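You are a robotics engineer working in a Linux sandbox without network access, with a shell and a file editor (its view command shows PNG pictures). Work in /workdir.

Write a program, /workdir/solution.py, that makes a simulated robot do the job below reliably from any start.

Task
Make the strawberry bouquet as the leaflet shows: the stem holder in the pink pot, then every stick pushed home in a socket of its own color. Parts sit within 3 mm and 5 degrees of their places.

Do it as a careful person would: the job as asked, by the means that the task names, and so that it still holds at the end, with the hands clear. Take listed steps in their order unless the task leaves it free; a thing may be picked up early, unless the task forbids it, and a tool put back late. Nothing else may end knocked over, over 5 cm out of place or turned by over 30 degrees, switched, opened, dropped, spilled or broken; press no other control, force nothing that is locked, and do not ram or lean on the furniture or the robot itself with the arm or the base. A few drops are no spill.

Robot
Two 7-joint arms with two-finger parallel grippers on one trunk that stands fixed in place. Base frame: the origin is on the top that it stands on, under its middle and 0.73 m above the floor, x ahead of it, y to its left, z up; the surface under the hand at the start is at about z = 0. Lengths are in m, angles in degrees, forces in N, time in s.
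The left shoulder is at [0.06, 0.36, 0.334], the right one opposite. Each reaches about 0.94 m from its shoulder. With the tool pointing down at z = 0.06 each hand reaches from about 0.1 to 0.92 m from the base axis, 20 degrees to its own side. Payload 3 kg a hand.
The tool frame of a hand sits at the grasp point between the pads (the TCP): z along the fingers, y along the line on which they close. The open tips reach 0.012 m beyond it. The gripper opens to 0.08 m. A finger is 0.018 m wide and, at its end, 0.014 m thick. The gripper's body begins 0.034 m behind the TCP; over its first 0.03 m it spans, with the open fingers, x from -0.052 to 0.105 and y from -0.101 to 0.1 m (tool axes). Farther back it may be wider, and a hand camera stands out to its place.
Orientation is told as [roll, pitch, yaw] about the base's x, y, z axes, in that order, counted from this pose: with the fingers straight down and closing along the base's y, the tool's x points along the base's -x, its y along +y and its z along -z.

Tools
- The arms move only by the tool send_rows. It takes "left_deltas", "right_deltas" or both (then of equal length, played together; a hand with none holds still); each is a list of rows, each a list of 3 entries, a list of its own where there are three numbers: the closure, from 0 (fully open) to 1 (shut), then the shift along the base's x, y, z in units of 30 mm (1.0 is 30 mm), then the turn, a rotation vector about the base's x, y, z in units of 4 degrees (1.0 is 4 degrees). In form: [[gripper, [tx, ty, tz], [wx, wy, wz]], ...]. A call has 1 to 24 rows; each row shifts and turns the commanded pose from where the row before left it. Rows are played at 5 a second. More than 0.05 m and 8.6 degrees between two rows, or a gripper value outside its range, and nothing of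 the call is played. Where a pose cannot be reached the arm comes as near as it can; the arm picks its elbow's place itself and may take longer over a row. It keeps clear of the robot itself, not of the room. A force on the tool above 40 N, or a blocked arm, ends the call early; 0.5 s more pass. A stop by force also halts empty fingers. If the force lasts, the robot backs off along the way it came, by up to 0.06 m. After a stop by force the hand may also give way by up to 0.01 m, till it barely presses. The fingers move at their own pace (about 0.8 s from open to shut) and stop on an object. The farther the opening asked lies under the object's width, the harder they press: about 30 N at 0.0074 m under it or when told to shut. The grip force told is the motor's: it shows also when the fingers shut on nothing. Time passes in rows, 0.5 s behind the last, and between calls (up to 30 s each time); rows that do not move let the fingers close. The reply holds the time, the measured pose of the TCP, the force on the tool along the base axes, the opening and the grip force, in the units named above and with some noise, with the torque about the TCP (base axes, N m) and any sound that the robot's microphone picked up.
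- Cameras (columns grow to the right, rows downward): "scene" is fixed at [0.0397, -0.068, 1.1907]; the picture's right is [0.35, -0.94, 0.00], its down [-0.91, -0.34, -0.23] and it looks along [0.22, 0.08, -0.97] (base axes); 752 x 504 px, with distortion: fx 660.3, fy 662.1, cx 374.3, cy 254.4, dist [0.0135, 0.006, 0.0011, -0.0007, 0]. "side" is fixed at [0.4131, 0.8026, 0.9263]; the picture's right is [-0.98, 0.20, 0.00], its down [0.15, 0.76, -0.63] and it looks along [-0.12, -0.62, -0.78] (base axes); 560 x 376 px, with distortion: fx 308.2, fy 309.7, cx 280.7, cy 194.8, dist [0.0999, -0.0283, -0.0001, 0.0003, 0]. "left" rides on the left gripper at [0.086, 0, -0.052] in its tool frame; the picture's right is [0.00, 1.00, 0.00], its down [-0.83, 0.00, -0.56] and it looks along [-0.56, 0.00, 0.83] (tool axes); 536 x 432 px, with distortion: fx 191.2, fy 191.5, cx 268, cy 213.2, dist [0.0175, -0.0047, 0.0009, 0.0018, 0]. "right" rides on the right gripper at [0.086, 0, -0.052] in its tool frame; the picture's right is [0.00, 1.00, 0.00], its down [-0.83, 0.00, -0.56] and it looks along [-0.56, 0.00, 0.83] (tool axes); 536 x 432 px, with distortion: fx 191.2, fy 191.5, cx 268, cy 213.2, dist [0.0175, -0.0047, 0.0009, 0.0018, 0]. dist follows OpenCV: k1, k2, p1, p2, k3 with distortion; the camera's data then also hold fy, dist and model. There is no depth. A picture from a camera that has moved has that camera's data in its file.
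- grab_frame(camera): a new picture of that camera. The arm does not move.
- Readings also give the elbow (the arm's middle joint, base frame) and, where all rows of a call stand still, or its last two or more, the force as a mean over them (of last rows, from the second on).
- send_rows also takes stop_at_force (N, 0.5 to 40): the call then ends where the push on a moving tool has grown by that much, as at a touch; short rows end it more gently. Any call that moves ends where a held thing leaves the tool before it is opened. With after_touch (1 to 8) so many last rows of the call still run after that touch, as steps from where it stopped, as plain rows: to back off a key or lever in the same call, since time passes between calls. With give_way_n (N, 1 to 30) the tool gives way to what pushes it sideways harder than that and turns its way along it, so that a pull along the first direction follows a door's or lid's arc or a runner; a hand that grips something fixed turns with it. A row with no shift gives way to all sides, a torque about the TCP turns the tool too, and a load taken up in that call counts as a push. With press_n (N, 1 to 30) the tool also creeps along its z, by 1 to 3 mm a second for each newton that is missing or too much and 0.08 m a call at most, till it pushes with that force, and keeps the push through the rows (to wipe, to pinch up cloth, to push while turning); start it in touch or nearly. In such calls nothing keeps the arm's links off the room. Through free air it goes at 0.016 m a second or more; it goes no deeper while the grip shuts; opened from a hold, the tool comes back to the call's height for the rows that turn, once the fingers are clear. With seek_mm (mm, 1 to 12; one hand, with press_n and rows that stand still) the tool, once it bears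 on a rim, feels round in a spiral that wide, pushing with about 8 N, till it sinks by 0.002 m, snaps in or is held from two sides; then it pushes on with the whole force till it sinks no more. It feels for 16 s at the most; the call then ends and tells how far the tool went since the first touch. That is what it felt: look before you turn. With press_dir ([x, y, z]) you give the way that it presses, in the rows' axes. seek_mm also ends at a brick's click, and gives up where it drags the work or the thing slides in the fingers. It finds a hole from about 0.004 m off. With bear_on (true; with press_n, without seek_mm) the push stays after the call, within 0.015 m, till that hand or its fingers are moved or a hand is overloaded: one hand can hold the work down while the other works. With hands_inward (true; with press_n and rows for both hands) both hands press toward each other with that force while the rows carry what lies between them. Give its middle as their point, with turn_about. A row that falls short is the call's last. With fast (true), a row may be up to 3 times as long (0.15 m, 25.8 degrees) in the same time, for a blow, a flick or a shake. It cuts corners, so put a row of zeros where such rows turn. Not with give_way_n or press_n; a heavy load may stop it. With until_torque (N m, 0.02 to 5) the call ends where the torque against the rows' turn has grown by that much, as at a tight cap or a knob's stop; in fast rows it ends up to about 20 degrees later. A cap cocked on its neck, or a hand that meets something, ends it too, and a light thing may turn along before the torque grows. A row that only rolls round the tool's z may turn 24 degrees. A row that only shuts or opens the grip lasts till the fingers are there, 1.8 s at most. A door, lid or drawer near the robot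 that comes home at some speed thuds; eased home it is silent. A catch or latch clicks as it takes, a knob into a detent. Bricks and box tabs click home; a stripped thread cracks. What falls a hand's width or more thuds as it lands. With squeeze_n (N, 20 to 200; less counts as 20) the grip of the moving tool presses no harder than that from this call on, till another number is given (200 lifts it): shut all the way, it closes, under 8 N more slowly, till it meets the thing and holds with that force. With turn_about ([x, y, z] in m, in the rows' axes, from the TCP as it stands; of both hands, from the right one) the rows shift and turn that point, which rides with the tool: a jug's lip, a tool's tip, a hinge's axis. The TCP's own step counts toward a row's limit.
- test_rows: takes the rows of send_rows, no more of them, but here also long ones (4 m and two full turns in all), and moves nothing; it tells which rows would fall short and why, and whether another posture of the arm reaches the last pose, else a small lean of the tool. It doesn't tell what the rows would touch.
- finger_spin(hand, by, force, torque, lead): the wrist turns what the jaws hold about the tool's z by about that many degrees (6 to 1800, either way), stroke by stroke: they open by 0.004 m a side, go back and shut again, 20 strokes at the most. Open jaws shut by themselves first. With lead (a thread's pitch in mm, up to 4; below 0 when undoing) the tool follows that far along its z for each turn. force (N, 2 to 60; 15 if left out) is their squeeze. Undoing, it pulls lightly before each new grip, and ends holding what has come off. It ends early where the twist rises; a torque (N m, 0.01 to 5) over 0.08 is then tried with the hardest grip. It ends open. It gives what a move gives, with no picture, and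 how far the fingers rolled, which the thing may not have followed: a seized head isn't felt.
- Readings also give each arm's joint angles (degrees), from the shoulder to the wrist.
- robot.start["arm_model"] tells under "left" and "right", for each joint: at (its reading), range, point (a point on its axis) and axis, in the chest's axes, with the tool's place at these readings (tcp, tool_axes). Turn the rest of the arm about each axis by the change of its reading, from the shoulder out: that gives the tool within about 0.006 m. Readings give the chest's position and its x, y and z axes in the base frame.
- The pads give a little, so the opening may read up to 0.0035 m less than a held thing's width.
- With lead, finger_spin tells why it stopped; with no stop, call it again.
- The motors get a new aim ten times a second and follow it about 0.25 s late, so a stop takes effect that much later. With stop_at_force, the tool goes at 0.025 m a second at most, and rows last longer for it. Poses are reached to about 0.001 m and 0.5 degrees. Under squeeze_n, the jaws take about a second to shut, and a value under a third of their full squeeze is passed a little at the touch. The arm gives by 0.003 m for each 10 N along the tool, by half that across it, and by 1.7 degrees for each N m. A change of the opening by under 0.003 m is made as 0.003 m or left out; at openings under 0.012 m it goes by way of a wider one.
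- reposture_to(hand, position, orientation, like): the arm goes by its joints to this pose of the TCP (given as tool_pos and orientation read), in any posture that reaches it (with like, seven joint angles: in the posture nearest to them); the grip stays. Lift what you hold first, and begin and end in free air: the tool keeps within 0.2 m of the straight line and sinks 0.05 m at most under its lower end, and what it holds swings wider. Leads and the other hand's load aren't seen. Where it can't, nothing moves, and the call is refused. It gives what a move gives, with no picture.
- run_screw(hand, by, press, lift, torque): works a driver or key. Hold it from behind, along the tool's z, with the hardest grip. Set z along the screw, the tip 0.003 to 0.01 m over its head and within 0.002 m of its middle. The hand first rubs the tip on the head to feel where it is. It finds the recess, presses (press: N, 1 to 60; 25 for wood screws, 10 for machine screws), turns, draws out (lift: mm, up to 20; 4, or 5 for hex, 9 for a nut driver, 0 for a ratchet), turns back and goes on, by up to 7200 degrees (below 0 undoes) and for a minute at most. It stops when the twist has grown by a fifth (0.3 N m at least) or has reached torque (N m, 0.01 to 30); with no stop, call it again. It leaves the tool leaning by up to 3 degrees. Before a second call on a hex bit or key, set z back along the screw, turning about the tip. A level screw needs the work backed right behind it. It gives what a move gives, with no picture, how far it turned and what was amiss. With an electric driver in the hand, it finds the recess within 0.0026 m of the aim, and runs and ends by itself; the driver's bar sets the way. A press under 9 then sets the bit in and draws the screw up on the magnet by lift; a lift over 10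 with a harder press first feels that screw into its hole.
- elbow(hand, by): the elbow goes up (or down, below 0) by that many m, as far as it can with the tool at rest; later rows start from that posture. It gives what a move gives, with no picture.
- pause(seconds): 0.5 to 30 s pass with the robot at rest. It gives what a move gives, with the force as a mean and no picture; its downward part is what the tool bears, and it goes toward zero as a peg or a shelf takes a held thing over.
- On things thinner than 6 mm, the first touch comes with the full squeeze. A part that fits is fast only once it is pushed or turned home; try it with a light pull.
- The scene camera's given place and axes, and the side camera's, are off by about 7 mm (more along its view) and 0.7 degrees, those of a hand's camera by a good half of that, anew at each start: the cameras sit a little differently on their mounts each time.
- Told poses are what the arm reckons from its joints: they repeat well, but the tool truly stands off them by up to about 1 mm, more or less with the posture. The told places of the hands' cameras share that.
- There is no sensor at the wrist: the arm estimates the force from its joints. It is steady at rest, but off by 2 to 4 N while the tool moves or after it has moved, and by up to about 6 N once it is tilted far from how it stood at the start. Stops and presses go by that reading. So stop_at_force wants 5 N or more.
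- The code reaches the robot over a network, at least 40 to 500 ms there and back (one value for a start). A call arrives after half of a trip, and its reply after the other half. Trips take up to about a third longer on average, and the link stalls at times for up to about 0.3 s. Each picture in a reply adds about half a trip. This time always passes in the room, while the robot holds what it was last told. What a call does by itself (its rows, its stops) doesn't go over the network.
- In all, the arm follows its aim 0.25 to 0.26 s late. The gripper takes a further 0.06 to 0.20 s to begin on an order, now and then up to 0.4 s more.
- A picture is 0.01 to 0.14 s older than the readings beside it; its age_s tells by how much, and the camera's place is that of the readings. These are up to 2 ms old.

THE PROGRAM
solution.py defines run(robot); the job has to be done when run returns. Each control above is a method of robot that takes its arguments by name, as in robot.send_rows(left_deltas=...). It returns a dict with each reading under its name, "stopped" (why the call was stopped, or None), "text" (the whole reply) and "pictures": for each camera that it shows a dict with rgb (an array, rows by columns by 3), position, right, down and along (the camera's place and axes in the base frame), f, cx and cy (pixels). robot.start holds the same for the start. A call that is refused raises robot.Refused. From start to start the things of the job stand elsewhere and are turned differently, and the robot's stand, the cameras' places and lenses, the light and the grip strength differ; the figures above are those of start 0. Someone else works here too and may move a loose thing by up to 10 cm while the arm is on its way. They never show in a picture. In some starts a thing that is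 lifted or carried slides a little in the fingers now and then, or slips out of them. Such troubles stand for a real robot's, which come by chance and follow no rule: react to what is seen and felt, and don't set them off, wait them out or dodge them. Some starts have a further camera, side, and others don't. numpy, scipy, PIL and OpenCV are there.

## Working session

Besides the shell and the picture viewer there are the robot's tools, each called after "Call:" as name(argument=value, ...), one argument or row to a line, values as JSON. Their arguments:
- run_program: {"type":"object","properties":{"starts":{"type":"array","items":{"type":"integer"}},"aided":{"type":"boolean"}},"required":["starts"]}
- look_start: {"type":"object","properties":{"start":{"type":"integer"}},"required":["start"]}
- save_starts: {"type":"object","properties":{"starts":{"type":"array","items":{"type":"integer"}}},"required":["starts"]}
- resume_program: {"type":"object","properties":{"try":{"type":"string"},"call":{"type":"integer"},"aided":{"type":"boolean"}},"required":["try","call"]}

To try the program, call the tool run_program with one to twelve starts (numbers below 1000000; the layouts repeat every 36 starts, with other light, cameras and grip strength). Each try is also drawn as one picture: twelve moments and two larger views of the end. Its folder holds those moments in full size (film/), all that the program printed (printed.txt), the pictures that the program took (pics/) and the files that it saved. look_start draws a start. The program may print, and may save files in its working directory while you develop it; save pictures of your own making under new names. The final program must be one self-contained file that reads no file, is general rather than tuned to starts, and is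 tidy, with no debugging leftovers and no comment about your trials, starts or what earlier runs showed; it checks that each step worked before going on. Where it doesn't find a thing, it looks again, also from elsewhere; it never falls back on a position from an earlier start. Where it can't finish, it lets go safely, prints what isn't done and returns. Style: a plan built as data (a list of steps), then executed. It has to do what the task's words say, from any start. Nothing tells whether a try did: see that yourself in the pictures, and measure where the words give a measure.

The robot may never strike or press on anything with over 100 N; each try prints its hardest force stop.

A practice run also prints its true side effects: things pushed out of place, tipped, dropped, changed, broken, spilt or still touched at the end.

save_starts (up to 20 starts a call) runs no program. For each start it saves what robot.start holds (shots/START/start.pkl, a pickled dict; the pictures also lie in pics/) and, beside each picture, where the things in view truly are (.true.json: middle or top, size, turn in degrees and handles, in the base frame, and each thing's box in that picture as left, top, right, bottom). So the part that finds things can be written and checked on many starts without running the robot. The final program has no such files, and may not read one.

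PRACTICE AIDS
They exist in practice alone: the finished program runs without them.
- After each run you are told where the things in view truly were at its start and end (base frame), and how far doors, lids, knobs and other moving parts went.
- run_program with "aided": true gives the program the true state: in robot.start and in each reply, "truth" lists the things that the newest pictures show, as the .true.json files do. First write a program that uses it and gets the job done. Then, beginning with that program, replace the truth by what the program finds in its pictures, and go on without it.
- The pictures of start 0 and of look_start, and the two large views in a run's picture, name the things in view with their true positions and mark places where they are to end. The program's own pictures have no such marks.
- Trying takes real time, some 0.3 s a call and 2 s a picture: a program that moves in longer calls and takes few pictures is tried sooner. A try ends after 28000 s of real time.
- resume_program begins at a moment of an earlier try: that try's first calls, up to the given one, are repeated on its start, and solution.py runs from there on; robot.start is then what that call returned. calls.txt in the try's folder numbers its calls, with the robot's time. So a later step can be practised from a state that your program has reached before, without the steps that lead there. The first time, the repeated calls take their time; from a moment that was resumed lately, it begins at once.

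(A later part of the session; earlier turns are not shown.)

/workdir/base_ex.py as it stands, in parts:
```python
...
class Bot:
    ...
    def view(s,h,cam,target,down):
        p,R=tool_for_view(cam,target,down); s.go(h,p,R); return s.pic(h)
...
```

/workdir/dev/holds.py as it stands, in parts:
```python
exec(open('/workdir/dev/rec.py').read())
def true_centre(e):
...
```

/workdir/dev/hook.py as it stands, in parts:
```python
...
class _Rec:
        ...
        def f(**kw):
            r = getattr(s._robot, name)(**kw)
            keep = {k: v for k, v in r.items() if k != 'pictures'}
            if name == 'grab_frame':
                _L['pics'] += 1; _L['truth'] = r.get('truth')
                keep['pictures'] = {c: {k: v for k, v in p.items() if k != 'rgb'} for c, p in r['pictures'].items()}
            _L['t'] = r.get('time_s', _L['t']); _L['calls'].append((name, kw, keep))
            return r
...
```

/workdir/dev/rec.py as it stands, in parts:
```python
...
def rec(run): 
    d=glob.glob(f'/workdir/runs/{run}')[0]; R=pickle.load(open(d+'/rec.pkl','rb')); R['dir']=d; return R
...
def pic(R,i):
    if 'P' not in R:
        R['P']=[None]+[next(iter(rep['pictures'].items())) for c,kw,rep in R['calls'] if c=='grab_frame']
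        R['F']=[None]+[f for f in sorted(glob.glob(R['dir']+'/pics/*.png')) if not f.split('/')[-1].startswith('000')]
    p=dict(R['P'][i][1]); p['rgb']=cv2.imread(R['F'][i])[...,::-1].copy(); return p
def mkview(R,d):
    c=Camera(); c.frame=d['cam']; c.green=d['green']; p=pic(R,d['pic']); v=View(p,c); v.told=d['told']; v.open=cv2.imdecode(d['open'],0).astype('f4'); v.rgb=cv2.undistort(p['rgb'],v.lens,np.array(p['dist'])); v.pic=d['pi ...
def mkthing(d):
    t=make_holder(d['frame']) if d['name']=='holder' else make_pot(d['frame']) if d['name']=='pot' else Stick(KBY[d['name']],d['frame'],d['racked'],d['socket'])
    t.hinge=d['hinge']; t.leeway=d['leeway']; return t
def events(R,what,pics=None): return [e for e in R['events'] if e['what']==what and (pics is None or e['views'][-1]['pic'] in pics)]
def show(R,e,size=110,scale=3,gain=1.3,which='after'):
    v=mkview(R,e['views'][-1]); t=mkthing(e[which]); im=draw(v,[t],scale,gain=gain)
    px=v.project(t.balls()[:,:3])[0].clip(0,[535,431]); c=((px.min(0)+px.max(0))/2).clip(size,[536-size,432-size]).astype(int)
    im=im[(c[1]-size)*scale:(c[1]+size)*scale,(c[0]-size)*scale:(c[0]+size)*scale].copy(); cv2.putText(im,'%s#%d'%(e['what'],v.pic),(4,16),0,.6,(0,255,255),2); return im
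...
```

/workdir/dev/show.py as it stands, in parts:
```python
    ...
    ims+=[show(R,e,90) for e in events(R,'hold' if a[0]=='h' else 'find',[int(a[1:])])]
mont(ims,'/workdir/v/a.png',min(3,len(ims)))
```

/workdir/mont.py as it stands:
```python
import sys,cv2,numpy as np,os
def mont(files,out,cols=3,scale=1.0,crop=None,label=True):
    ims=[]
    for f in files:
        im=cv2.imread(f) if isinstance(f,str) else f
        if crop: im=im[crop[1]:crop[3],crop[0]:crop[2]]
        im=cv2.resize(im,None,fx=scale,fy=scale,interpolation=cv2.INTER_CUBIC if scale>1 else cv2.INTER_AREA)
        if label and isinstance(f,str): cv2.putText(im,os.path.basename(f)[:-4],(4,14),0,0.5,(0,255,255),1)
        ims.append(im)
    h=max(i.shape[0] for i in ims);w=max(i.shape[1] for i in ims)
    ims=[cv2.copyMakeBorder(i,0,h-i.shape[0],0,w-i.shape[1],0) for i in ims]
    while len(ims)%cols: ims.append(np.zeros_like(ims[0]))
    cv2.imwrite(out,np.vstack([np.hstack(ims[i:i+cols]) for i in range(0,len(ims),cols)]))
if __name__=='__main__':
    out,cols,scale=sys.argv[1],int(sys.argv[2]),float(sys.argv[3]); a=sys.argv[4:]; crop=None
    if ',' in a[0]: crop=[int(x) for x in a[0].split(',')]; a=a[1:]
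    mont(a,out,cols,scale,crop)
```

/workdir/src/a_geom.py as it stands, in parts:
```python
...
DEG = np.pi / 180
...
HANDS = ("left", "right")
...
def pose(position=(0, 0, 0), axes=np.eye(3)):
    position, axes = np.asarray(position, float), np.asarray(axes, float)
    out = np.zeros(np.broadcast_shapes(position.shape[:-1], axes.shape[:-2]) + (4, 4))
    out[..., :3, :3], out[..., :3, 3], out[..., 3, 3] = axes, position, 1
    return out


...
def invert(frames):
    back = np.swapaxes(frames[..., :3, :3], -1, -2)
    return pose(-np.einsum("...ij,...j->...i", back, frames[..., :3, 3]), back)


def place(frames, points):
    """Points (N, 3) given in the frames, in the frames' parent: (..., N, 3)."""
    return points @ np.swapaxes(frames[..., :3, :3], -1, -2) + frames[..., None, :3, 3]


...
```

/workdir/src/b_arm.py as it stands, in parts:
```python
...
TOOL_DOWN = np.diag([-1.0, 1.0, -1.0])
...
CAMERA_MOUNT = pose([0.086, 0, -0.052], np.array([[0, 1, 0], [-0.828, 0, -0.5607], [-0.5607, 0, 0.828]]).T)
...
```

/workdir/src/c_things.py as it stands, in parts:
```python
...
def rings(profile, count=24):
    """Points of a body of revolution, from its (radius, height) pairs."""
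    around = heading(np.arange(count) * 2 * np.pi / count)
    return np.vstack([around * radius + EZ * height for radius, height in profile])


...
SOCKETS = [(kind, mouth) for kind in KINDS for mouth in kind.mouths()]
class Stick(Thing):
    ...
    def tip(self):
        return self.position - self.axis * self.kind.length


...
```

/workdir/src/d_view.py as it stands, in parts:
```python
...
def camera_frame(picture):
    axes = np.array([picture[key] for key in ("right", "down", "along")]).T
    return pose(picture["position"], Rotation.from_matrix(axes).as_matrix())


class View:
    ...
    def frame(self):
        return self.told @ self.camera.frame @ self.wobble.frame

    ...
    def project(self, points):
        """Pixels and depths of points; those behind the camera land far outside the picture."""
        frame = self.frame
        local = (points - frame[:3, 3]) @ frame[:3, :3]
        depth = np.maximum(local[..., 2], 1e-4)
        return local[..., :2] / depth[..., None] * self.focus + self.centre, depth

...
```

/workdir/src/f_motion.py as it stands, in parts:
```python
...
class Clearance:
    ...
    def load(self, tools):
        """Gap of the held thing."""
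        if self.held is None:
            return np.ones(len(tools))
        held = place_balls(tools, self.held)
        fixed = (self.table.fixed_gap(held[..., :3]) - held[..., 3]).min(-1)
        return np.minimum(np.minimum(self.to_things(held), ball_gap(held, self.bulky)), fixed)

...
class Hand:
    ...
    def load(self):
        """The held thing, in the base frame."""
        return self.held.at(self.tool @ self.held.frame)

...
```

```bash
cd /workdir; cat > dev/aim.py <<'E'
# zoom on the socket mouth and tip in near pictures: python3 dev/aim.py run pic...
exec(open('/workdir/dev/rec.py').read())
R=rec(sys.argv[1]); ims=[]
for a in map(int,sys.argv[2:]):
    h=events(R,'hold',[a])[0]; f=events(R,'find',[a])
    v=mkview(R,h['views'][-1]); b,t=mkthing(h['before']),mkthing(h['after'])
    c=v.project(b.tip[None])[0][0].astype(int); s=26; k=7
    im=np.clip(v.rgb[c[1]-s:c[1]+s,c[0]-s:c[0]+s,::-1].astype('f4')*1.7,0,255).astype('u1'); im=cv2.resize(im,None,fx=k,fy=k,interpolation=cv2.INTER_CUBIC)
    def dot(view,p,col,r=2):
        for q in view.project(np.atleast_2d(p))[0]: cv2.circle(im,tuple(np.round((q-c+s+.5)*k).astype(int).tolist()),r,col,-1)
    dot(v,b.tip+np.outer([0,.01,.02,.03,.04],b.axis),(0,0,255)); dot(v,t.tip+np.outer([0,.01,.02,.03,.04],t.axis),(0,255,255))
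    if f:
        w=mkview(R,f[0]['views'][-1]); H=mkthing(f[0]['after'])
        for kind,m in SOCKETS: dot(w,place(H.frame@m,rings([(kind.tube,0)],12)),(255,0,0),1); dot(w,(H.frame@m)[:3,3],(255,0,0),2)
    cv2.putText(im,'#%d'%a,(4,16),0,.6,(0,255,255),2); ims.append(im)
mont(ims,'/workdir/v/a.png',min(4,len(ims)))
E
python3 dev/aim.py 015_start3 23 24 25 28 33 34 35 90 97 98 99 119 124 125 126 129
```

```text
(no output)
```

View /workdir/v/a.png

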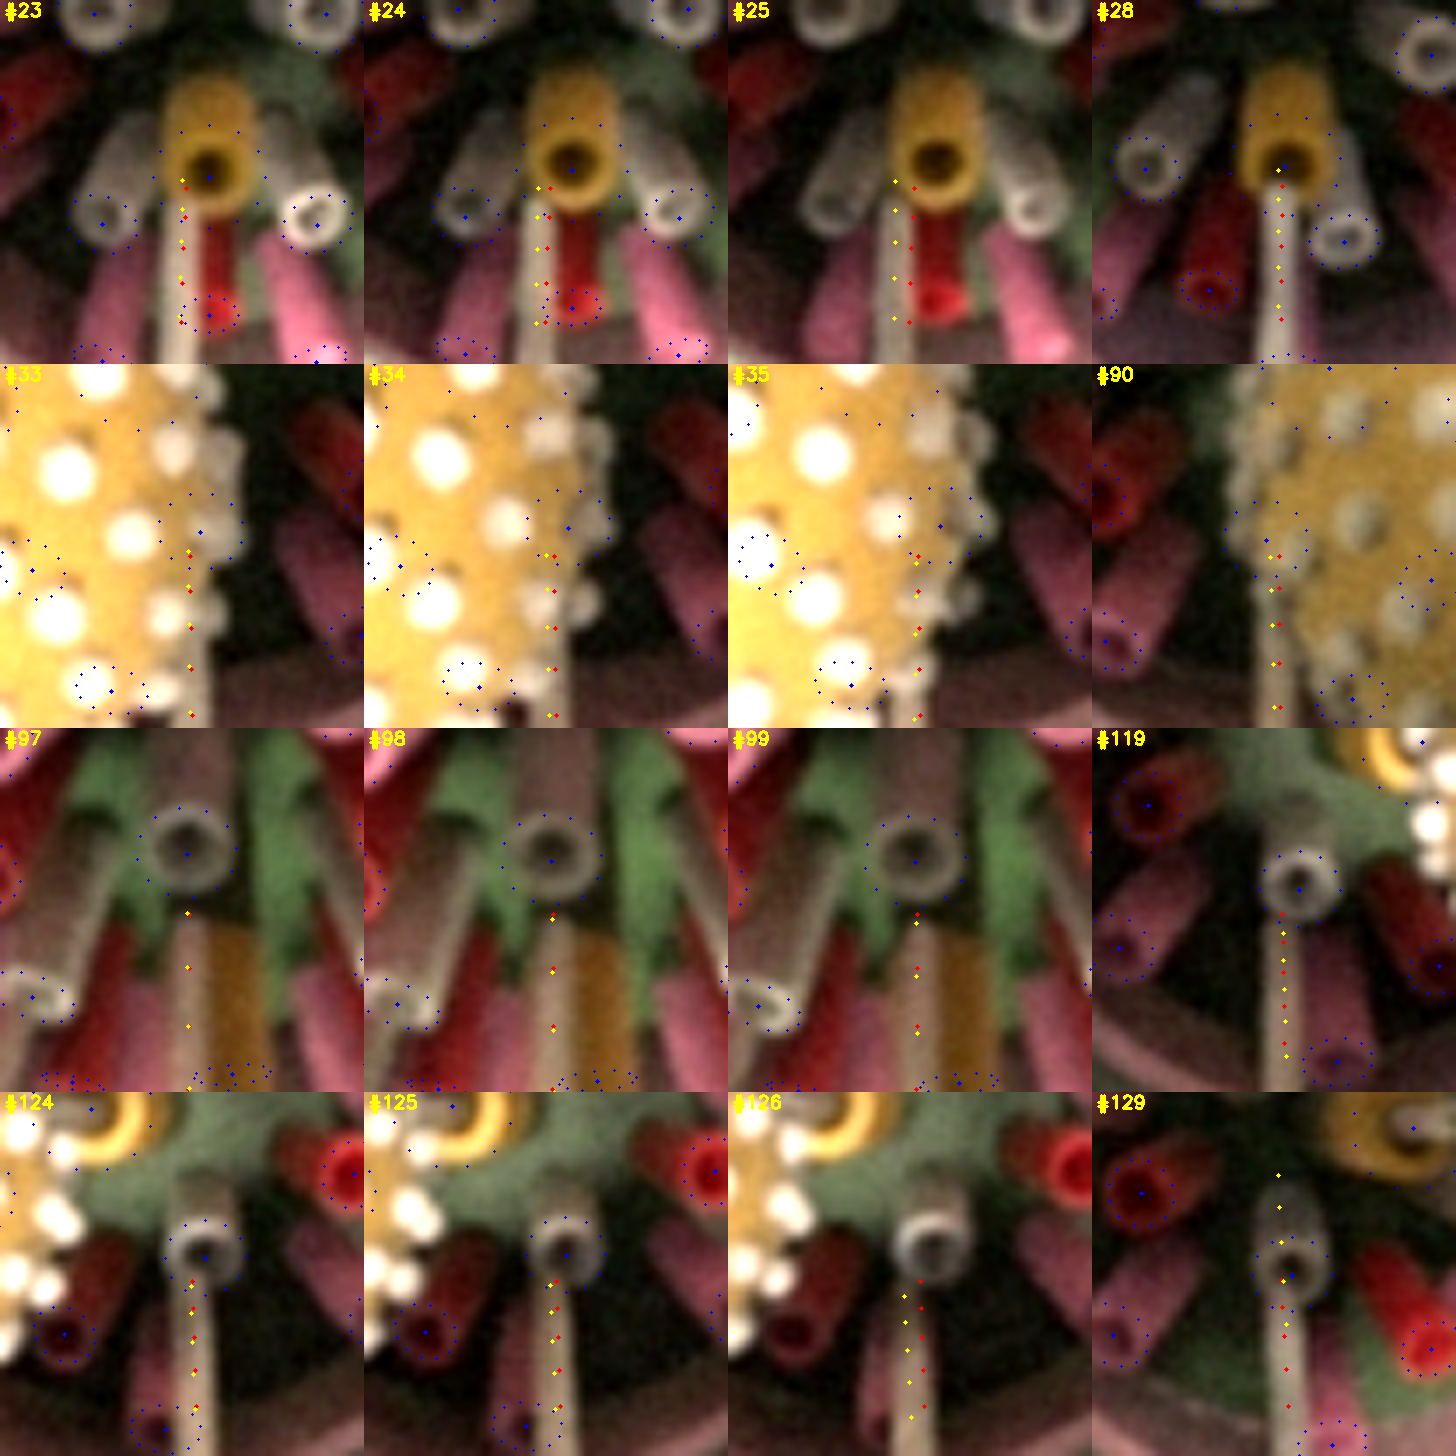

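```bash
cd /workdir; cat > dev/drift.py <<'E'
exec(open('/workdir/dev/rec.py').read())
R=rec(sys.argv[1]); n=0; last=None
def tool(r,h): return pose(r[h+'_tool_pos'],Rotation.from_euler('xyz',r[h+'_orientation'],degrees=True).as_matrix()@TOOL_DOWN)
mount={h:invert(tool(R['start'],h))@camera_frame(R['start']['pictures'][h]) for h in HANDS}
want=set(map(int,sys.argv[2:]))
for i,(c,kw,rep) in enumerate(R['calls']):
    if c=='grab_frame':
        n+=1; h=kw['camera']
        if n in want:
            t=camera_frame(rep['pictures'][h])@invert(mount[h]); l=tool(last,h); d=invert(l)@t
            nxt=next(r for cc,k,r in R['calls'][i:] if cc!='grab_frame')
            print(n,h,lc,'d',np.round(d[:3,3]*1e3,1),'rot',np.round(Rotation.from_matrix(d[:3,:3]).as_rotvec()/DEG,2),'age',rep['pictures'][h].get('age_s'),'F',last[h+'_force'], last['stopped'])
    else: last=rep; lc=c
E
python3 dev/drift.py 015_start3 22 23 24 25 27 28 32 33 34 35 90 97 98 99 118 119 124 125 126 129; python3 - <<'E'
exec(open('/workdir/dev/rec.py').read())
R=rec('015_start3'); print([k for k in R['calls'][-20][2]]); print([ (k,v) for c,kw,r in R['calls'] if c=='grab_frame' for k,v in r.items() if k not in('truth','pictures')][:3])
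E
```

```text
22 left reposture_to d [-0.6 -3.2  0.6] rot [ 0.15  0.24 -0.03] age 0.032 F [-0.8, -0.3, -1.1] None
23 left send_rows d [-1.  -3.1  0. ] rot [ 0.03  0.04 -0.02] age 0.025 F [1.1, 0.1, 0.2] None
24 left send_rows d [-0.6 -3.3  0.3] rot [ 0.03  0.03 -0.02] age 0.02 F [0.7, 0.2, 0.1] None
25 left send_rows d [-0.6 -3.1 -0.2] rot [-0.04  0.09  0.04] age 0.015 F [0.6, 0.0, -0.3] None
27 left reposture_to d [ 0.  -0.5 -0.4] rot [ 0.08 -0.07 -0.02] age 0.02 F [0.7, 1.7, -1.2] None
28 left send_rows d [ 0.2 -0.4 -0.2] rot [-0.04 -0.01  0.04] age 0.023 F [-0.5, 0.5, -1.1] None
32 left reposture_to d [-1.9 -2.6 -0.5] rot [ 0.03  0.04 -0.06] age 0.026 F [0.2, 0.1, 0.0] None
33 left send_rows d [-2.1 -2.7 -0.3] rot [ 0.02  0.03 -0.01] age 0.039 F [0.2, -0.9, -0.8] None
34 left send_rows d [-2.  -2.9 -0.5] rot [ 0.01  0.04 -0.02] age 0.028 F [0.4, 0.0, -0.6] None
35 left send_rows d [-2.2 -2.8 -0.5] rot [0.02 0.03 0.  ] age 0.016 F [0.4, 1.4, 0.2] None
90 right send_rows d [-1.2  1.9  0.2] rot [ 0.01  0.02 -0.04] age 0.012 F [1.1, -1.5, 0.1] None
97 right send_rows d [-3.6  0.8  1.4] rot [-0.    0.07 -0.03] age 0.02 F [2.0, 1.5, 3.4] None
98 right send_rows d [-3.6  0.5  1.9] rot [-0.    0.01 -0.02] age 0.012 F [2.3, 0.6, 1.9] None
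99 right send_rows d [-3.6  0.7  1.8] rot [ 0.04  0.02 -0.02] age 0.029 F [3.5, 0.8, 4.4] None
118 left reposture_to d [-1.3 -3.1 -0.5] rot [ 0.01  0.02 -0.05] age 0.04 F [0.9, -0.2, -0.1] None
119 left send_rows d [-0.8 -3.2 -0.3] rot [-0.08  0.08  0.03] age 0.043 F [0.7, 0.6, 0.3] None
124 left send_rows d [-2.3 -2.5 -0.5] rot [-0.02  0.03 -0.05] age 0.018 F [-0.4, 1.0, 0.9] None
125 left send_rows d [-2.4 -2.4 -0.8] rot [ 0.05  0.06 -0.03] age 0.04 F [1.1, -0.3, 1.0] None
126 left send_rows d [-2.  -2.8 -0.7] rot [ 0.04  0.08 -0.05] age 0.042 F [0.9, 1.5, 0.0] None
129 left send_rows d [ 0.6 -1.2  0.3] rot [-0.09  0.01  0.01] age 0.017 F [-0.7, 1.8, -0.7] None
['stopped', 'text', 'time_s', 'left_tool_pos', 'left_orientation', 'left_force', 'left_moment', 'left_opening', 'left_grip_force', 'left_joint angles', 'left_elbow', 'right_tool_pos', 'right_orientation', 'right_force', 'right_moment', 'right_opening', 'right_grip_force', 'right_joint angles', 'right_elbow', 'chest position', 'chest axes', 'truth']
[('stopped', None), ('text', 'taken'), ('taken', '')]
```

```bash
cd /workdir; cat > dev/mount.py <<'E'
exec(open('/workdir/dev/rec.py').read())
def tool(r,h): return pose(r[h+'_tool_pos'],Rotation.from_euler('xyz',r[h+'_orientation'],degrees=True).as_matrix()@TOOL_DOWN)
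for run in sys.argv[1:]:
  R=rec(run); last=R['start']; D={h:[(tool(last,h),camera_frame(last['pictures'][h]))] for h in HANDS}
  for c,kw,rep in R['calls']:
    if c=='grab_frame': h=kw['camera']; D[h].append((tool(last,h),camera_frame(rep['pictures'][h])))
    else: last=rep
  for h in HANDS:
    T=np.array([d[0] for d in D[h]]); C=np.array([d[1] for d in D[h]])
    A=np.concatenate([T[:,:3,:3],np.broadcast_to(np.eye(3),(len(T),3,3))],2).reshape(-1,6); b=(C-T)[:,:3,3].ravel()
    x=np.linalg.lstsq(A,b,rcond=None)[0]; x0=np.linalg.lstsq(A[:,:3],b,rcond=None)[0]
    rv=Rotation.from_matrix((invert(T)@C@invert(CAMERA_MOUNT))[:,:3,:3]).as_rotvec()/DEG
    print(run,h,len(T),'m',np.round(x[:3]*1e3,1),'e',np.round(x[3:]*1e3,1),'rms %.2f'%(np.std(A@x-b)*1e3),'| tool only rms %.2f'%(np.std(A[:,:3]@x0-b)*1e3),'rot',np.round(rv.mean(0),2),np.round(rv.std(0),2))
print(CAMERA_MOUNT.round(4))
E
python3 dev/mount.py 015_start3 015_start6; ls runs | tail -8; cat start0/pics/000_left.json | head -40 | tr -d '\n ' | cut -c1-900
```

```text
015_start3 left 98 m [ 86.3  -0.  -51.9] e [-0.9  1.4  0.1] rms 0.20 | tool only rms 0.90 rot [-0.02 -0.12  0.04] [0.05 0.05 0.04]
015_start3 right 63 m [ 86.4   0.  -51.8] e [-1.4 -0.4  1.8] rms 0.21 | tool only rms 0.81 rot [-0.03 -0.13  0.05] [0.05 0.05 0.04]
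015_start6 left 63 m [ 86.4   0.  -52. ] e [-1.3  0.5 -0.1] rms 0.17 | tool only rms 0.66 rot [-0.   -0.12 -0.  ] [0.04 0.05 0.03]
015_start6 right 75 m [ 86.4  -0.1 -51.9] e [-0.7 -1.   1.5] rms 0.21 | tool only rms 0.67 rot [-0.   -0.13  0.  ] [0.05 0.06 0.04]
[[ 0.    -0.828 -0.561  0.086]
 [ 1.     0.     0.     0.   ]
 [ 0.    -0.561  0.828 -0.052]
 [ 0.     0.     0.     1.   ]]
012_start6
013_start0
013_start1
013_start3
013_start6
014_start1
015_start3
015_start6
{"position":[0.4279,0.2181,0.3514],"right":[-0.0037,1.0,0.0007],"down":[0.828,0.0026,0.5607],"along":[0.5607,0.0027,-0.828],"f":191.2,"cx":268.0,"cy":213.2,"fy":191.5,"dist":[0.0175,-0.0047,0.0009,0.0018,0],"model":"radial","age_s":0.045}
```

```bash
cd /workdir; cat dev/env.py; python3 - <<'E'
exec(open('/workdir/dev/rec.py').read())
def tool(r,h): return pose(r[h+'_tool_pos'],Rotation.from_euler('xyz',r[h+'_orientation'],degrees=True).as_matrix()@TOOL_DOWN)
E=[];Rv=[]
for k in range(36):
    s=pickle.load(open(f'shots/{k}/start.pkl','rb'))
    for h in HANDS:
        c=camera_frame(s['pictures'][h]); t=tool(s,h)@CAMERA_MOUNT
        E.append((c-t)[:3,3]*1e3); Rv.append(Rotation.from_matrix((invert(t)@c)[:3,:3]).as_rotvec()/DEG)
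E=np.array(E); print(E.mean(0),E.std(0),np.abs(E).max(0)); print(np.mean(Rv,0),np.std(Rv,0))
for run in ('015_start3','015_start6'):
    R=rec(run)
    for e in events(R,'survey'): print(run,[ (np.round(f[:3,3]*1e3,1),np.round(Rotation.from_matrix(f[:3,:3]).as_rotvec()/DEG,2)) for f,g in e['cams'].values()])
E
grep -n "CAMERA_MOUNT" src/*.py
```

```text
import sys,time,pickle,glob; sys.path.insert(0,'/workdir')
from lib0 import truth
from mont import mont
for _f in sorted(glob.glob('/workdir/src/*.py')): exec(compile(open(_f).read(),_f,'exec'))
np.set_printoptions(precision=3,suppress=True,linewidth=170)
def survey_views(k):
    st,out=pickle.load(open(f'/workdir/data/{k}.pkl','rb'))
    cams={h:Camera() for h in('left','right','scene','side')}; V=[]
    arms={h:Arm(h,st) for h in HANDS}
    for h,p,r in out:
        v=View(p,cams[h]); v.rgb=cv2.undistort(p['rgb'],v.lens,p['dist']); v.name=h
        if h in HANDS:
            v.hide_gripper(v.told@invert(CAMERA_MOUNT),r[h+'_opening'])
            for a in arms.values():
                b=a.balls(np.array(r[a.name+'_joint angles'])*DEG*a.sense,.08)
                v.paint_balls(v.open,b if a.name!=h else b[:15])
            v.paint_balls(v.open,POLE)
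        V.append(v)
    return st,[v for v in V if v.name in HANDS],cams,[v for v in V if v.name not in HANDS]
def draw(v,things,scale=2,reach=2,gain=1.3):
    im=cv2.resize(np.clip(v.rgb[...,::-1]*gain*(.6+.4*v.open[...,None]),0,255).astype('u1'),None,fx=scale,fy=scale,interpolation=cv2.INTER_CUBIC)
    for t in things:
        S=sight(v,t,reach);P,N,o,tr=[np.concatenate([getattr(x,a) for x in S]) for a in('points','normals','offsets','trust')]; px=v.project(place(t.frame,P))[0]
        for p,n,oo,x in zip(px,N,o,tr):
            q=np.clip((p+.5)*scale-.5,-999,9999).round().astype(int)
            cv2.circle(im,(int(q[0]),int(q[1])),1 if scale>1.5 else 0,(0,255,0) if x>.5 and abs(oo)<1 else (0,255,255) if x>.5 else (255,60,0),-1)
    return im
def load_table(k):
    d=pickle.load(open(f'/workdir/data/T{k}.pkl','rb')); T=Table(*d['walls'])
    T.pot=make_pot(d['pot']);T.holder=make_holder(d['holder']);T.leaflet=make_leaflet(d['leaflet'])
    T.racks=[make_block(f,np.array(h)*RACK_PITCH) for f,h in zip(d['racks'],RACK_HOLES)]
    T.sticks=[Stick(KINDS[i],f,r) for i,f,r in d['sticks']]
    return T
def top_map(T,extra=(),s=520,label=''):
    im=np.full((int(.68*s),int(1.25*s),3),(150,180,150),'u1')
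    def px(p): return int((.68-p[1])*s),int((.72-p[0])*s)
    col={'gold':(0,200,230),'white':(255,255,255),'red':(0,0,200),'pink':(200,150,255)}
    B=[(b,(60,100,150)) for t in T.racks+T.next_door[:1] for b in t.balls()]+[(b,(120,120,120)) for t in(T.leaflet,T.next_door[1]) for b in t.balls()]+[(b,(170,130,220)) for b in T.pot.balls()]+[(b,(30,120,30)) for b in T.holder.balls()]+[(b,col[t.kind.colour]) for t in T.sticks for b in t.balls()]+[(b,(90,40,40)) for b in extra]
    for b,c in sorted(B,key=lambda x:x[0][2]+x[0][3]): cv2.circle(im,px(b),max(1,int(b[3]*s)),c,-1)
    cv2.putText(im,label,(4,20),0,.7,(0,0,0),2)
    return im
from lib0 import load
class FH:
    def __init__(s,name,st): s.name=name; s.arm=Arm(name,st); s.posture=rest_posture(s.arm); s.held=None; s.opening=.08
def fake_hands(k):
    st=load(k); return {h:FH(h,st) for h in HANDS}
[-0.441  0.016  0.671] [0.956 1.    0.815] [2.01 1.7  2.  ]
[-0.119  0.005 -0.002] [0.051 0.06  0.06 ]
015_start3 [(array([-0.8, -1.3, -0.7]), array([-0.11,  0.35,  0.08])), (array([ 1.7,  2.6, -2.7]), array([-0.41,  0.53,  0.09]))]
015_start3 [(array([-0.8, -2. , -0.5]), array([-0.22,  0.32,  0.12])), (array([ 1.9,  2.1, -2.5]), array([-0.54,  0.5 ,  0.09]))]
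015_start3 [(array([-1. , -1.7, -0.3]), array([-0.24,  0.32,  0.15])), (array([ 1.9,  2.1, -2.5]), array([-0.48,  0.48,  0.1 ]))]
015_start3 [(array([-0.5, -1.3, -0.4]), array([-0.2 ,  0.26,  0.14])), (array([ 2. ,  2.8, -2.4]), array([-0.51,  0.55,  0.06]))]
015_start3 [(array([-1.2, -1.6, -0.4]), array([-0.22,  0.29,  0.14])), (array([ 1.7,  2.3, -2.4]), array([-0.48,  0.54,  0.08]))]
015_start3 [(array([-0.8, -1.7, -0.2]), array([-0.19,  0.26,  0.14])), (array([ 1.9,  2.5, -2.4]), array([-0.46,  0.51,  0.04]))]
015_start3 [(array([-1.5, -2.1, -0.4]), array([-0.2 ,  0.3 ,  0.14])), (array([ 1.7,  2. , -2.4]), array([-0.46,  0.58,  0.05]))]
015_start6 [(array([-0. , -4.5, -0.8]), array([-0.31, -0.04, -0.4 ])), (array([-4.7,  3.5, -1.4]), array([ 0.12, -0.15, -0.1 ]))]
015_start6 [(array([-0.2, -4.3, -0.4]), array([-0.39, -0.06, -0.39])), (array([-4.5,  3.2, -1.1]), array([ 0.08, -0.16, -0.1 ]))]
015_start6 [(array([-0.7, -4.4, -0.6]), array([-0.44, -0.01, -0.36])), (array([-4.4,  3.2, -1.1]), array([ 0.04, -0.15, -0.09]))]
015_start6 [(array([ 0.1, -4.9, -0.4]), array([-0.4 , -0.02, -0.34])), (array([-4. ,  3.1, -0.8]), array([ 0.09, -0.1 , -0.07]))]
src/b_arm.py:32:CAMERA_MOUNT = pose([0.086, 0, -0.052], np.array([[0, 1, 0], [-0.828, 0, -0.5607], [-0.5607, 0, 0.828]]).T)
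src/g_work.py:14:    return pose(spots, np.stack([np.cross(down, along), down, along], -1)) @ invert(CAMERA_MOUNT)
```

```bash
cd /workdir; grep -v "see#\|stands#.* True\|   shut" runs/015_start6/log.txt | cut -c1-150 | grep -v "hold#.*dtip \[[-0-9.,]*\] $" | head -150 | awk '{ $1=$1; print }' | cut -c1-125 | head -110
```

```text
46 SURVEY pics 1-14 sticks 17 loose 8 planted 0 seated False
46 PICK left holder [.448,.11,.0] set [0,0,0,0,0,0,0] cost 0.1 exit 1 call 38
75 hold#16 was 0.53 ev 0.58 [] at [0.6,0.5,46.7] tip [0.2,0.1,-57.0] err [-0.6,-0.1,1.2]
75 SET DOWN [.321,-.035,.096] call 48
80 touch short 8.0
Setback: the holder is not seen to sit in the pot.
130 SURVEY pics 18-31 sticks 17 loose 8 planted 0 seated True
130 PICK left gold [.328,-.291,.12] set [0,10,270,0,4,0,8] cost 0.6 exit 1 call 88
158 hold#33 was 0.47 ev 0.57 [.45,.82,.85] at [-0.1,0.6,3.2] tip [22.5,0.8,115.2] err [-2.6,-0.5,-1.4] tilt 0 dtip [3.2,0.3,-
158 INSERT left 0 cost 0.0 call 98
162 off [0.2,-0.3,3.3] ang 0.2
166 touch short 2.9
171 PICK left white [.268,-.292,.12] set [0,20,330,0,4,0,8] cost 0.7 exit 1 call 107
190 hold#38 was 0.14 ev 0.38 [.16,.82,.82] at [0.3,-0.5,3.1] tip [38.2,1.9,110.6] err [-1.7,-0.6,-0.5] tilt 0 dtip [-0.1,2.2,
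190 INSERT left 4 cost 0.1 call 116
195 off [-0.2,-0.3,3.3] ang 0.1
199 touch short 1.6
203 PICK left white [.272,-.353,.119] set [0,-20,105,0,4,0,8] cost 0.7 exit 1 call 125
226 hold#43 was 0.40 ev 0.72 [.71,.76,.79] at [0.6,0.3,2.0] tip [-38.3,-1.6,109.1] err [-0.7,1.0,0.1] tilt 0 dtip [0.1,-1.5,-
226 INSERT left 3 cost 0.0 call 136
229 hold#44 was 0.65 ev 0.67 [.7,.61,.86] dtip [-0.5,-0.7,-0.2] TIP
231 hold#45 was 0.62 ev 0.62 [.68,.52,.86] dtip [14.2,-0.3,5.0] TIP
231 off [-1.4,-0.5,3.4] ang 0.3
235 touch short 4.4
239 PICK left white [.17,-.191,.015] set [40,90,195,0,2,0,9] cost 4.6 exit 1 call 145
265 TAKE right white [.473,-.121,.346] set [0,-20,165,0,4,0,8] cost 1.0 exit None call 159
282 hold#49 was 0.28 ev 0.65 [.64,.66,.85] at [1.6,-1.2,4.4] tip [-38.8,-0.9,111.0] err [-1.5,-0.8,0.4] tilt 0 dtip [-1.1,0.0
282 INSERT right 2 cost 0.0 call 167
293 off [-0.4,-0.1,4.5] ang 0.4
296 touch short 5.6
300 PICK left white [.391,-.181,.016] set [79,102,-130,8,5,1,5] cost 7.4 exit 1 call 178
332 TAKE right white [.392,.025,.35] set [0,40,255,0,4,0,8] cost 0.7 exit None call 197
347 hold#56 was 0.23 ev 0.42 [.32,.62,.83] at [-1.5,0.8,1.4] tip [66.5,10.2,92.4] err [1.2,-1.7,-0.2] tilt 1 dtip [-1.7,0.4,-
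347 INSERT right 1 cost 0.1 call 205
356 off [-0.6,-0.4,4.7] ang 0.2
360 touch short 1.8
364 PICK left red [.389,-.227,.148] set [0,10,0,0,4,0,8] cost 0.5 exit 1 call 216
Setback: a thing has moved.
428 SURVEY pics 61-74 sticks 17 loose 6 planted 5 seated True
428 PICK right red [.387,-.242,.148] set [0,-30,0,0,4,0,8] cost 0.6 exit 1 call 264
452 hold#76 was 0.45 ev 0.77 [.82,.67,.68] at [-1.8,0.1,5.8] tip [-71.8,-1.9,129.3] true ? dtip [1.1,-1.7,0.3] TIP
452 INSERT right 6 cost 0.0 call 272
463 off [0.0,-2.6,5.2] ang 0.0
467 touch short 7.3
471 PICK right red [.476,-.118,.007] set [53,93,91,-4,8,1,9] cost 6.6 exit 1 call 284
495 TAKE left red [.4,.007,.378] set [0,-10,0,0,4,0,8] cost 1.2 exit None call 296
509 hold#83 was 0.42 ev 0.84 [.81,.92,.85] at [-1.5,-1.1,5.7] tip [-34.3,-0.4,143.8] true ? dtip [-5.1,-5.7,-1.2] TIP
509 INSERT left 7 cost 0.0 call 303
515 off [-0.5,0.0,3.5] ang 0.3
518 touch short 3.7
523 PICK right red [.515,-.293,.007] set [45,91,89,0,7,2,9] cost 6.4 exit 1 call 312
550 TAKE left red [.4,.007,.378] set [0,-20,0,0,4,0,8] cost 1.1 exit None call 326
565 hold#90 was 0.23 ev 0.77 [.73,.87,.83] at [-0.9,-0.8,5.7] tip [-48.8,-1.2,139.4] true ? dtip [-2.4,13.0,-1.8] TIP
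565 INSERT left 5 cost 0.0 call 333
571 off [-0.8,1.8,4.4] ang 0.4
574 touch short 5.3
579 PICK left red [.213,-.274,.007] set [85,89,86,-5,9,-2,9] cost 8.6 exit 1 call 343
607 TAKE right red [.47,.109,.295] set [0,-10,180,0,4,0,8] cost 1.0 exit None call 361
623 hold#97 was 0.19 ev 0.69 [.62,.81,.83] at [0.1,0.9,6.9] tip [-10.6,-0.4,148.5] err [-2.2,0.9,1.1] tilt -1 dtip [21.9,12.8
623 INSERT right 8 cost 0.0 call 369
629 hold#99 was 0.51 ev 0.51 [.52,.48,.66] dtip [16.0,-1.0,-0.1] TIP
629 off [-1.1,0.4,4.3] ang 0.2
632 touch short 6.4
637 PICK right pink [.331,.329,.092] set [0,-10,15,0,4,0,8] cost 0.7 exit 1 call 379
658 hold#102 was 0.56 ev 0.62 [.63,.6,.77] at [0.6,0.5,2.9] tip [-12.5,-1.1,87.6] err [-1.0,0.4,0.2] tilt -1 dtip [1.3,-0.6,0
658 INSERT right 16 cost 0.2 call 388
Another way is needed: the stick has slid in the fingers.
669 hold#105 was 0.46 ev 0.65 [.65,.64,.83] at [0.5,-0.1,2.7] tip [-11.9,-2.1,87.5] err [-1.4,-0.6,1.0] tilt 2 dtip [0.6,-1.0
669 INSERT right 16 cost 1.1 call 396
673 off [-1.2,1.2,4.5] ang 0.3
677 touch short 6.0
681 PICK right pink [.272,.209,.092] set [0,-10,60,0,4,0,8] cost 0.9 exit 1 call 405
700 hold#110 was 0.38 ev 0.61 [.57,.68,.85] at [-0.7,0.2,2.0] tip [-15.0,-0.1,86.5] err [-2.3,0.0,1.0] tilt 1 dtip [-0.4,0.7,
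700 INSERT right 12 cost 0.4 call 413
707 off [-1.2,1.7,2.6] ang 0.3
711 touch short 3.6
715 PICK right pink [.271,.148,.092] set [0,-20,45,0,4,0,8] cost 0.7 exit 1 call 423
734 hold#115 was 0.29 ev 0.62 [.62,.63,.86] at [-0.2,0.3,2.3] tip [-28.1,0.8,83.3] err [-1.7,0.0,0.5] tilt 1 dtip [0.5,1.0,-0
734 INSERT right 11 cost 0.2 call 431
741 off [1.8,1.0,1.6] ang 0.3
744 touch short 3.7
749 PICK right pink [.271,.271,.092] set [0,-20,240,0,4,0,8] cost 0.9 exit 1 call 441
Setback: the stick in the right hand cannot be made out.
825 SURVEY pics 123-136 sticks 15 loose 3 planted 11 seated True
Traceback (most recent call last):
File "solution.py", line 2360, in run
try: _run(_Rec(robot))
~~~~^^^^^^^^^^^^^
File "solution.py", line 2252, in run
if not work_through(job, tries):
~~~~~~~~~~~~^^^^^^^^^^^^
File "solution.py", line 2240, in work_through
step.carry_out(job)
~~~~~~~~~~~~~~^^^^^
File "solution.py", line 2223, in carry_out
getattr(job, self.action)(*[self.kind] * (self.kind is not None))
~~~~~~~~~~~~~~~~~~~~~~~~~^^^^^^^^^^^^^^^^^^^^^^^^^^^^^^^^^^^^^^^^
File "solution.py", line 2184, in plant_stick
self.unload(self.loaded)
~~~~~~~~~~~^^^^^^^^^^^^^
File "solution.py", line 2098, in unload
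way = self.planner.lay_down(hand)
File "solution.py", line 1834, in lay_down
room, from_pot = clear.to_things(load), norm(load[..., :2] - table.pot.position[:2]).min(1)
~~~~~~~~~~~~~~~^^^^^^
File "solution.py", line 1098, in to_things
distance, index = self.tree.query(some[..., :3], k=2, distance_upper_bound=some[..., 3].max() + 0.07)
~~~~~~~~~~~~~~~~^^
return umr_maximum(a, axis, None, out, keepdims, initial, where)
```

```bash
cd /workdir; cat src/e_find.py; python3 - <<'E'
exec(open('/workdir/dev/rec.py').read())
ims=[]
for run,ps in (('015_start3',(52,53,19)),('015_start6',(120,121,122))):
    R=rec(run); ims+=[show(R,events(R,'hold',[p])[0],85) for p in ps]
mont(ims,'/workdir/v/a.png',3)
E
```

```text
# ---------------------------------------------------------------------------- finding the things

CELL = 4 * MM
FLOOR_PLAN = np.stack(np.meshgrid(np.arange(0, 0.9, CELL), np.arange(-0.9, 0.9, CELL), [0], indexing="ij"), -1)[:, :, 0]


def layer(views, height, colours, masks=None, plan=FLOOR_PLAN):
    """A map of how much the views agree on each of the colours at this height."""
    shades = [SHADE[colour] for colour in colours]
    return fuse(views, plan + EZ * height, lambda view, pixels: sample(view.shares[..., shades], pixels)
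                .reshape(pixels.shape[:-1] + (-1,)), masks).astype(np.float32)


def contrast(image, inside, outside):
    """The image's mean over one stencil less its mean over another, at every place."""
    return cv2.filter2D(image, -1, (inside / inside.sum() - outside / outside.sum()).astype(np.float32),
                        borderType=cv2.BORDER_CONSTANT)


def match(image, stencils, reach, yaws, allowed):
    """Where, and how turned, stencils(x, y) give the most contrast: (contrast, frame)."""
    cells = np.arange(-int(reach / CELL), int(reach / CELL) + 1) * CELL
    x, y = np.meshgrid(cells, cells, indexing="ij")
    best = (-1, None)
    for yaw in yaws:
        scores = contrast(image, *stencils(x * np.cos(yaw) + y * np.sin(yaw), y * np.cos(yaw) - x * np.sin(yaw))) * allowed
        cell = np.unravel_index(np.argmax(scores), scores.shape)
        if scores[cell] > best[0]:
            best = (scores[cell], pose(FLOOR_PLAN[cell], spin(2, yaw)))
    return best


def band(x, y, inner, outer):
    return (np.hypot(x, y) >= inner) & (np.hypot(x, y) < outer)


def green_extent(views):
    """How far the table's green is seen to reach: (right, left, front)."""
    green = cv2.morphologyEx((layer(views, 0, ["table"])[..., 0] > 0.3).astype(np.uint8), cv2.MORPH_OPEN, np.ones((7, 7)))
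    xs, ys = FLOOR_PLAN[green.sum(1) > 12, 0, 0], FLOOR_PLAN[0, green.sum(0) > 12, 1]
    if len(xs) == 0 or len(ys) == 0:
        raise Setback("the table is not in sight")
    return ys.min(), ys.max(), xs.max()


class Table:
    """What is known of the table: the walls to its right and front, and the things on it."""

    def __init__(self, right, left, front):
        self.right, self.left, self.front = right, left, front
        self.pot = self.holder = self.leaflet = None
        self.racks, self.sticks = [], []
        self.middle = np.array([front - 0.745, left - 0.583, 0])  # where the robot's base would stand in front of it
        # The next workplace, to the left, has a tray and a leaflet of its own.
        self.next_door = [make_block(pose([front - 0.505, left + 0.125, 0]), (0.29, 0.22)),
                          make_leaflet(pose([front - 0.228, left + 0.265, 0]))]

    def inside(self, points, margin=0.0):
        return (points[..., 1] > self.right + margin) & (points[..., 1] < self.left - margin) & (points[..., 0] < self.front - margin)

    def fixed_gap(self, points):
        return np.min([points[..., 2], points[..., 1] - self.right, self.front - points[..., 0]], 0)

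    def things(self):
        return [thing for thing in (self.pot, self.holder, self.leaflet) if thing] + self.racks + self.sticks

    def obstacles(self, *ignored):
        return np.vstack([thing.balls() for thing in self.things() + self.next_door if thing not in ignored])

    def unseen(self):
        """A roof over the room that things may take up wherever they stand."""
        foot = self.front - 0.275
        roof = grid(span(0.22, foot - 0.05, 0.02), span(self.right + 0.1, self.left, 0.02), [0.155])
        slope = grid(span(foot, self.front - 0.09, 0.015), span(self.right + 0.2, self.left - 0.2, 0.02), [0])
        bouquet = [stick.position + rings([(0.04, 0.01), (0.08, 0.01)], 16) for stick in self.sticks if stick.socket is not None]
        return balls(np.vstack([roof, slope + np.outer(slope[:, 0] - foot, 1.5 * EZ)] + bouquet), 0.01)

    @property
    def seated(self):
        return (self.holder is not None and norm((self.holder.position - self.pot.position)[:2]) < 8 * MM
                and abs(self.holder.position[2] - HOLDER_SEAT) < 3 * MM)

    def free_sockets(self, kind):
        taken = [stick.socket for stick in self.sticks]
        return [socket for socket, (wanted, _) in enumerate(SOCKETS) if wanted is kind and socket not in taken]

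    def waiting(self, kind=None):
        return [stick for stick in self.sticks if stick.socket is None and kind in (None, stick.kind)]

    def bouquet(self, kinds):
        """The sticks of these kinds as they will stand."""
        return [Stick(kind, self.home(socket), socket=socket) for socket, (kind, _) in enumerate(SOCKETS) if kind in kinds]

    def remove(self, thing):
        if thing is self.holder:
            self.holder = None
        else:
            self.sticks.remove(thing)

    def home(self, socket):
        return home_in(self.holder, socket)


def find_furniture(table, views):
    """The pot, the racks and the leaflet."""
    on_table = table.inside(FLOOR_PLAN)
    radius, height = POT_RIM
    score, frame = match(layer(views, height, ["pink"])[..., 0], lambda x, y: (
        band(x, y, radius - 10 * MM, radius), band(x, y, radius + 4 * MM, radius + 14 * MM)), 0.09, [0], on_table)
    if score < 0.12:
        raise Setback("the pot is not in sight")
    table.pot = make_pot(frame)

    wood = layer(views, RACK_HEIGHT, ["wood"])[..., 0]
    for holes in RACK_HOLES:
        def block(x, y):
            beyond = np.maximum(np.abs(x) - holes[0] * RACK_PITCH / 2, np.abs(y) - holes[1] * RACK_PITCH / 2)
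            return beyond < 0, (beyond > 0) & (beyond < 0.02)
        score, frame = match(wood, block, 0.17, np.arange(-90, 90, 3) * DEG, on_table)
        if score < 0.25:
            raise Setback("a rack is not in sight")
        table.racks.append(make_block(frame, np.array(holes) * RACK_PITCH))

    def foot(x, y):
        beyond = np.abs(y) - LEAFLET_WIDTH / 2
        return ((x > -0.008) & (x < 0) & (beyond < 0)) | ((np.abs(x) < 0.02) & (beyond > 0) & (beyond < 0.04)), \
            (x > 0) & (x < 0.03) & (beyond < 0)
    score, frame = match(layer(views, 0, ["table"])[..., 0], foot, 0.26, np.arange(-40, 41, 2) * DEG,
                         table.inside(FLOOR_PLAN, 0.08) & (FLOOR_PLAN[..., 0] > 0.3))
    if score < 0.3:
        raise Setback("the leaflet is not in sight")
    table.leaflet = make_leaflet(frame)


def find_holder(table, views):
    """The holder, on the table or in the pot."""
    _, frame = match(layer(views, 5 * MM, ["leaf"])[..., 0], lambda x, y: (
        band(x, y, 0, HOLDER_RADIUS), band(x, y, HOLDER_RADIUS, 0.07)), 0.075, [0], table.inside(FLOOR_PLAN))
    spots = np.vstack([place(mouth, np.outer([-4 * MM, -14 * MM], EZ)) for _, mouth in SOCKETS])
    shades = np.repeat([SHADE[kind.socket_colour] for kind, _ in SOCKETS], 2)
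    x, y, yaw = grid(span(-6, 6, 3) * MM, span(-6, 6, 3) * MM, np.arange(-45, 45, 2) * DEG).T
    frames = np.vstack([pose(middle + np.outer(x, EX) + np.outer(y, EY), spin(2, yaw))
                        for middle in (frame[:3, 3], table.pot.position + EZ * HOLDER_SEAT)])
    votes = fuse(views, place(frames, spots), lambda view, pixels: sample(view.shares, pixels))
    scores = votes[:, np.arange(len(spots)), shades].mean(1)
    if scores.max() < 0.15:
        raise Setback("the stem holder is not in sight")
    table.holder = make_holder(frames[np.argmax(scores)])


class StickSearch:
    """Finds the sticks one by one, the surest first; what is explained no longer counts as evidence."""

    def __init__(self, table, views, in_hand):
        self.table, self.views, self.in_hand = table, views, in_hand
        self.masks = [view.open.copy() for view in views]
        self.explain(table.pot.position + rings([POT_RIM, (0.05, 0)]))
        for thing in filter(None, (table.leaflet, table.holder)):
            for solid in thing.solids:
                if solid.colour != "leaf":
                    self.explain(place(thing.frame, solid.points))

    def explain(self, points):
        for view, mask in zip(self.views, self.masks):
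            view.paint(mask, points, 1)

    def missing(self, kind):
        return kind.count - sum(thing.kind is kind for thing in self.table.sticks + self.in_hand)

    def head_votes(self, sticks):
        """How much of each stick's head shows in its colour."""
        spots = np.array([place(stick.frame, stick.core) for stick in sticks])
        votes = fuse(self.views, spots, lambda view, pixels: sample(view.shares, pixels), self.masks)
        return votes[np.arange(len(sticks)), :, [SHADE[stick.kind.colour] for stick in sticks]].mean(1)

    def shaft_votes(self, kind, head, axes):
        """How much a shaft shows behind the head, for each direction."""
        spots = head - axes[:, None] * span(28 * MM, kind.length - 4 * MM, 8 * MM)[:, None]
        votes = fuse(nearest_views(self.views, head), spots, lambda view, pixels: sample(view.ridges, pixels))
        return np.sort(votes, 1)[:, :int(0.85 * votes.shape[1])].mean(1)

    def settle(self, stick):
        """The guess, turned and fitted to the pictures."""
        if stick.kind.flat:
            turned = [Stick(stick.kind, stick.frame @ pose(axes=spin(2, roll)), stick.racked, stick.socket)
                      for roll in np.arange(0, 180, 10) * DEG]
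            stick = turned[np.argmax(self.head_votes(turned))]
        fit([stick], nearest_views(self.views, stick.position), (4, 2.5, 1.5))
        return stick

    def standing_guesses(self):
        guesses = [Stick(kind, self.table.home(socket), socket=socket)
                   for socket, (kind, _) in enumerate(SOCKETS) if self.table.seated]
        for rack, holes in zip(self.table.racks, RACK_HOLES):
            feet = grid(*[(np.arange(count) - (count - 1) / 2) * RACK_PITCH for count in holes], [RACK_FLOOR])
            guesses += [Stick(kind, rack.frame @ pose(foot + EZ * kind.length), racked=True)
                        for foot in feet for kind in KINDS]
        return [self.settle(stick) for stick, vote in zip(guesses, self.head_votes(guesses)) if vote > 0.2]

    def loose_guesses(self):
        table, count = self.table, 6000
        near_table = (FLOOR_PLAN[0, :, 1] > table.right) & (FLOOR_PLAN[0, :, 1] < table.left + 0.15)
        plan = FLOOR_PLAN[FLOOR_PLAN[:, 0, 0] < table.front][:, near_table]
        heights = np.arange(6, 120, 8) * MM
        axes = heading(np.arange(count) * np.pi * (3 - 5 ** 0.5), np.arcsin(np.linspace(-0.65, 1, count)))
        x, y = np.meshgrid(*[np.arange(-8, 9) * CELL] * 2)
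        kinds = [kind for kind in KINDS if self.missing(kind)]
        maps = [layer(self.views, height, [kind.colour for kind in kinds], self.masks, plan) for height in heights if kinds]
        for index, kind in enumerate(kinds):
            scores = np.array([contrast(one[..., index], band(x, y, 0, 14 * MM), band(x, y, 0.022, 0.032))
                               + cv2.blur(one[..., index], (5, 5)) for one in maps]) / 2
            peaks = np.argwhere((scores == ndimage.maximum_filter(scores, (5, 7, 7))) & (scores > 0.15))
            for level, row, column in sorted(peaks, key=lambda peak: -scores[tuple(peak)])[:self.missing(kind) + 4]:
                head = plan[row, column] + EZ * heights[level]
                possible = axes[head[2] - axes[:, 2] * kind.length > -6 * MM]
                votes, tried = self.shaft_votes(kind, head, possible), []
                enough = 0.7 * votes.max()
                while len(tried) < 4 and votes.max() > enough:
                    axis = possible[np.argmax(votes)]
                    votes[possible @ axis > np.cos(12 * DEG)] = 0
                    tried.append(self.settle(Stick(kind, pose(head, axes_from(axis)))))
                yield from tried

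    def take_best(self, guesses, needed):
        sharp = {stick: 1 if stick.standing else np.sqrt(support(stick, nearest_views(self.views, stick.position)).prod())
                 for stick in guesses}
        while guesses:
            scores = self.head_votes(guesses) * [sharp[stick] for stick in guesses]
            if scores.max() < needed:
                self.table.rest.append((needed, scores.max()))
                return
            best = guesses[np.argmax(scores)]
            best.score = scores.max()
            self.table.sticks.append(best)
            self.explain(place(best.frame, best.solids[0].points))
            self.table.rest += [(needed, c) for s, c in zip(guesses, scores) if not self.missing(best.kind) and s.kind is best.kind and norm(s.position - best.position) > 0.018]
            guesses = [stick for stick in guesses if self.missing(stick.kind) and norm(stick.position - best.position) > 0.018]

    def run(self):
        self.table.rest = []
        self.take_best(self.standing_guesses(), 0.45)
        self.take_best(list(self.loose_guesses()), 0.12)


def read_table(views, in_hand):
    """A model of the table from the pictures of a survey; the cameras are trued up on the way."""
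    table = Table(*green_extent(views))
    cameras = list({view.camera: None for view in views})
    find_furniture(table, views)
    things = [table.pot, table.leaflet] + table.racks
    fit(things, views, (7, 5, 3, 2), things + cameras)
    if all(thing.kind for thing in in_hand):
        find_holder(table, views)
        fit([table.holder], views, (3, 2, 1.5))
    StickSearch(table, views, in_hand).run()
    fit(table.things(), views, (2, 1.5), table.things() + cameras + [view.wobble for view in views])
    return table
```

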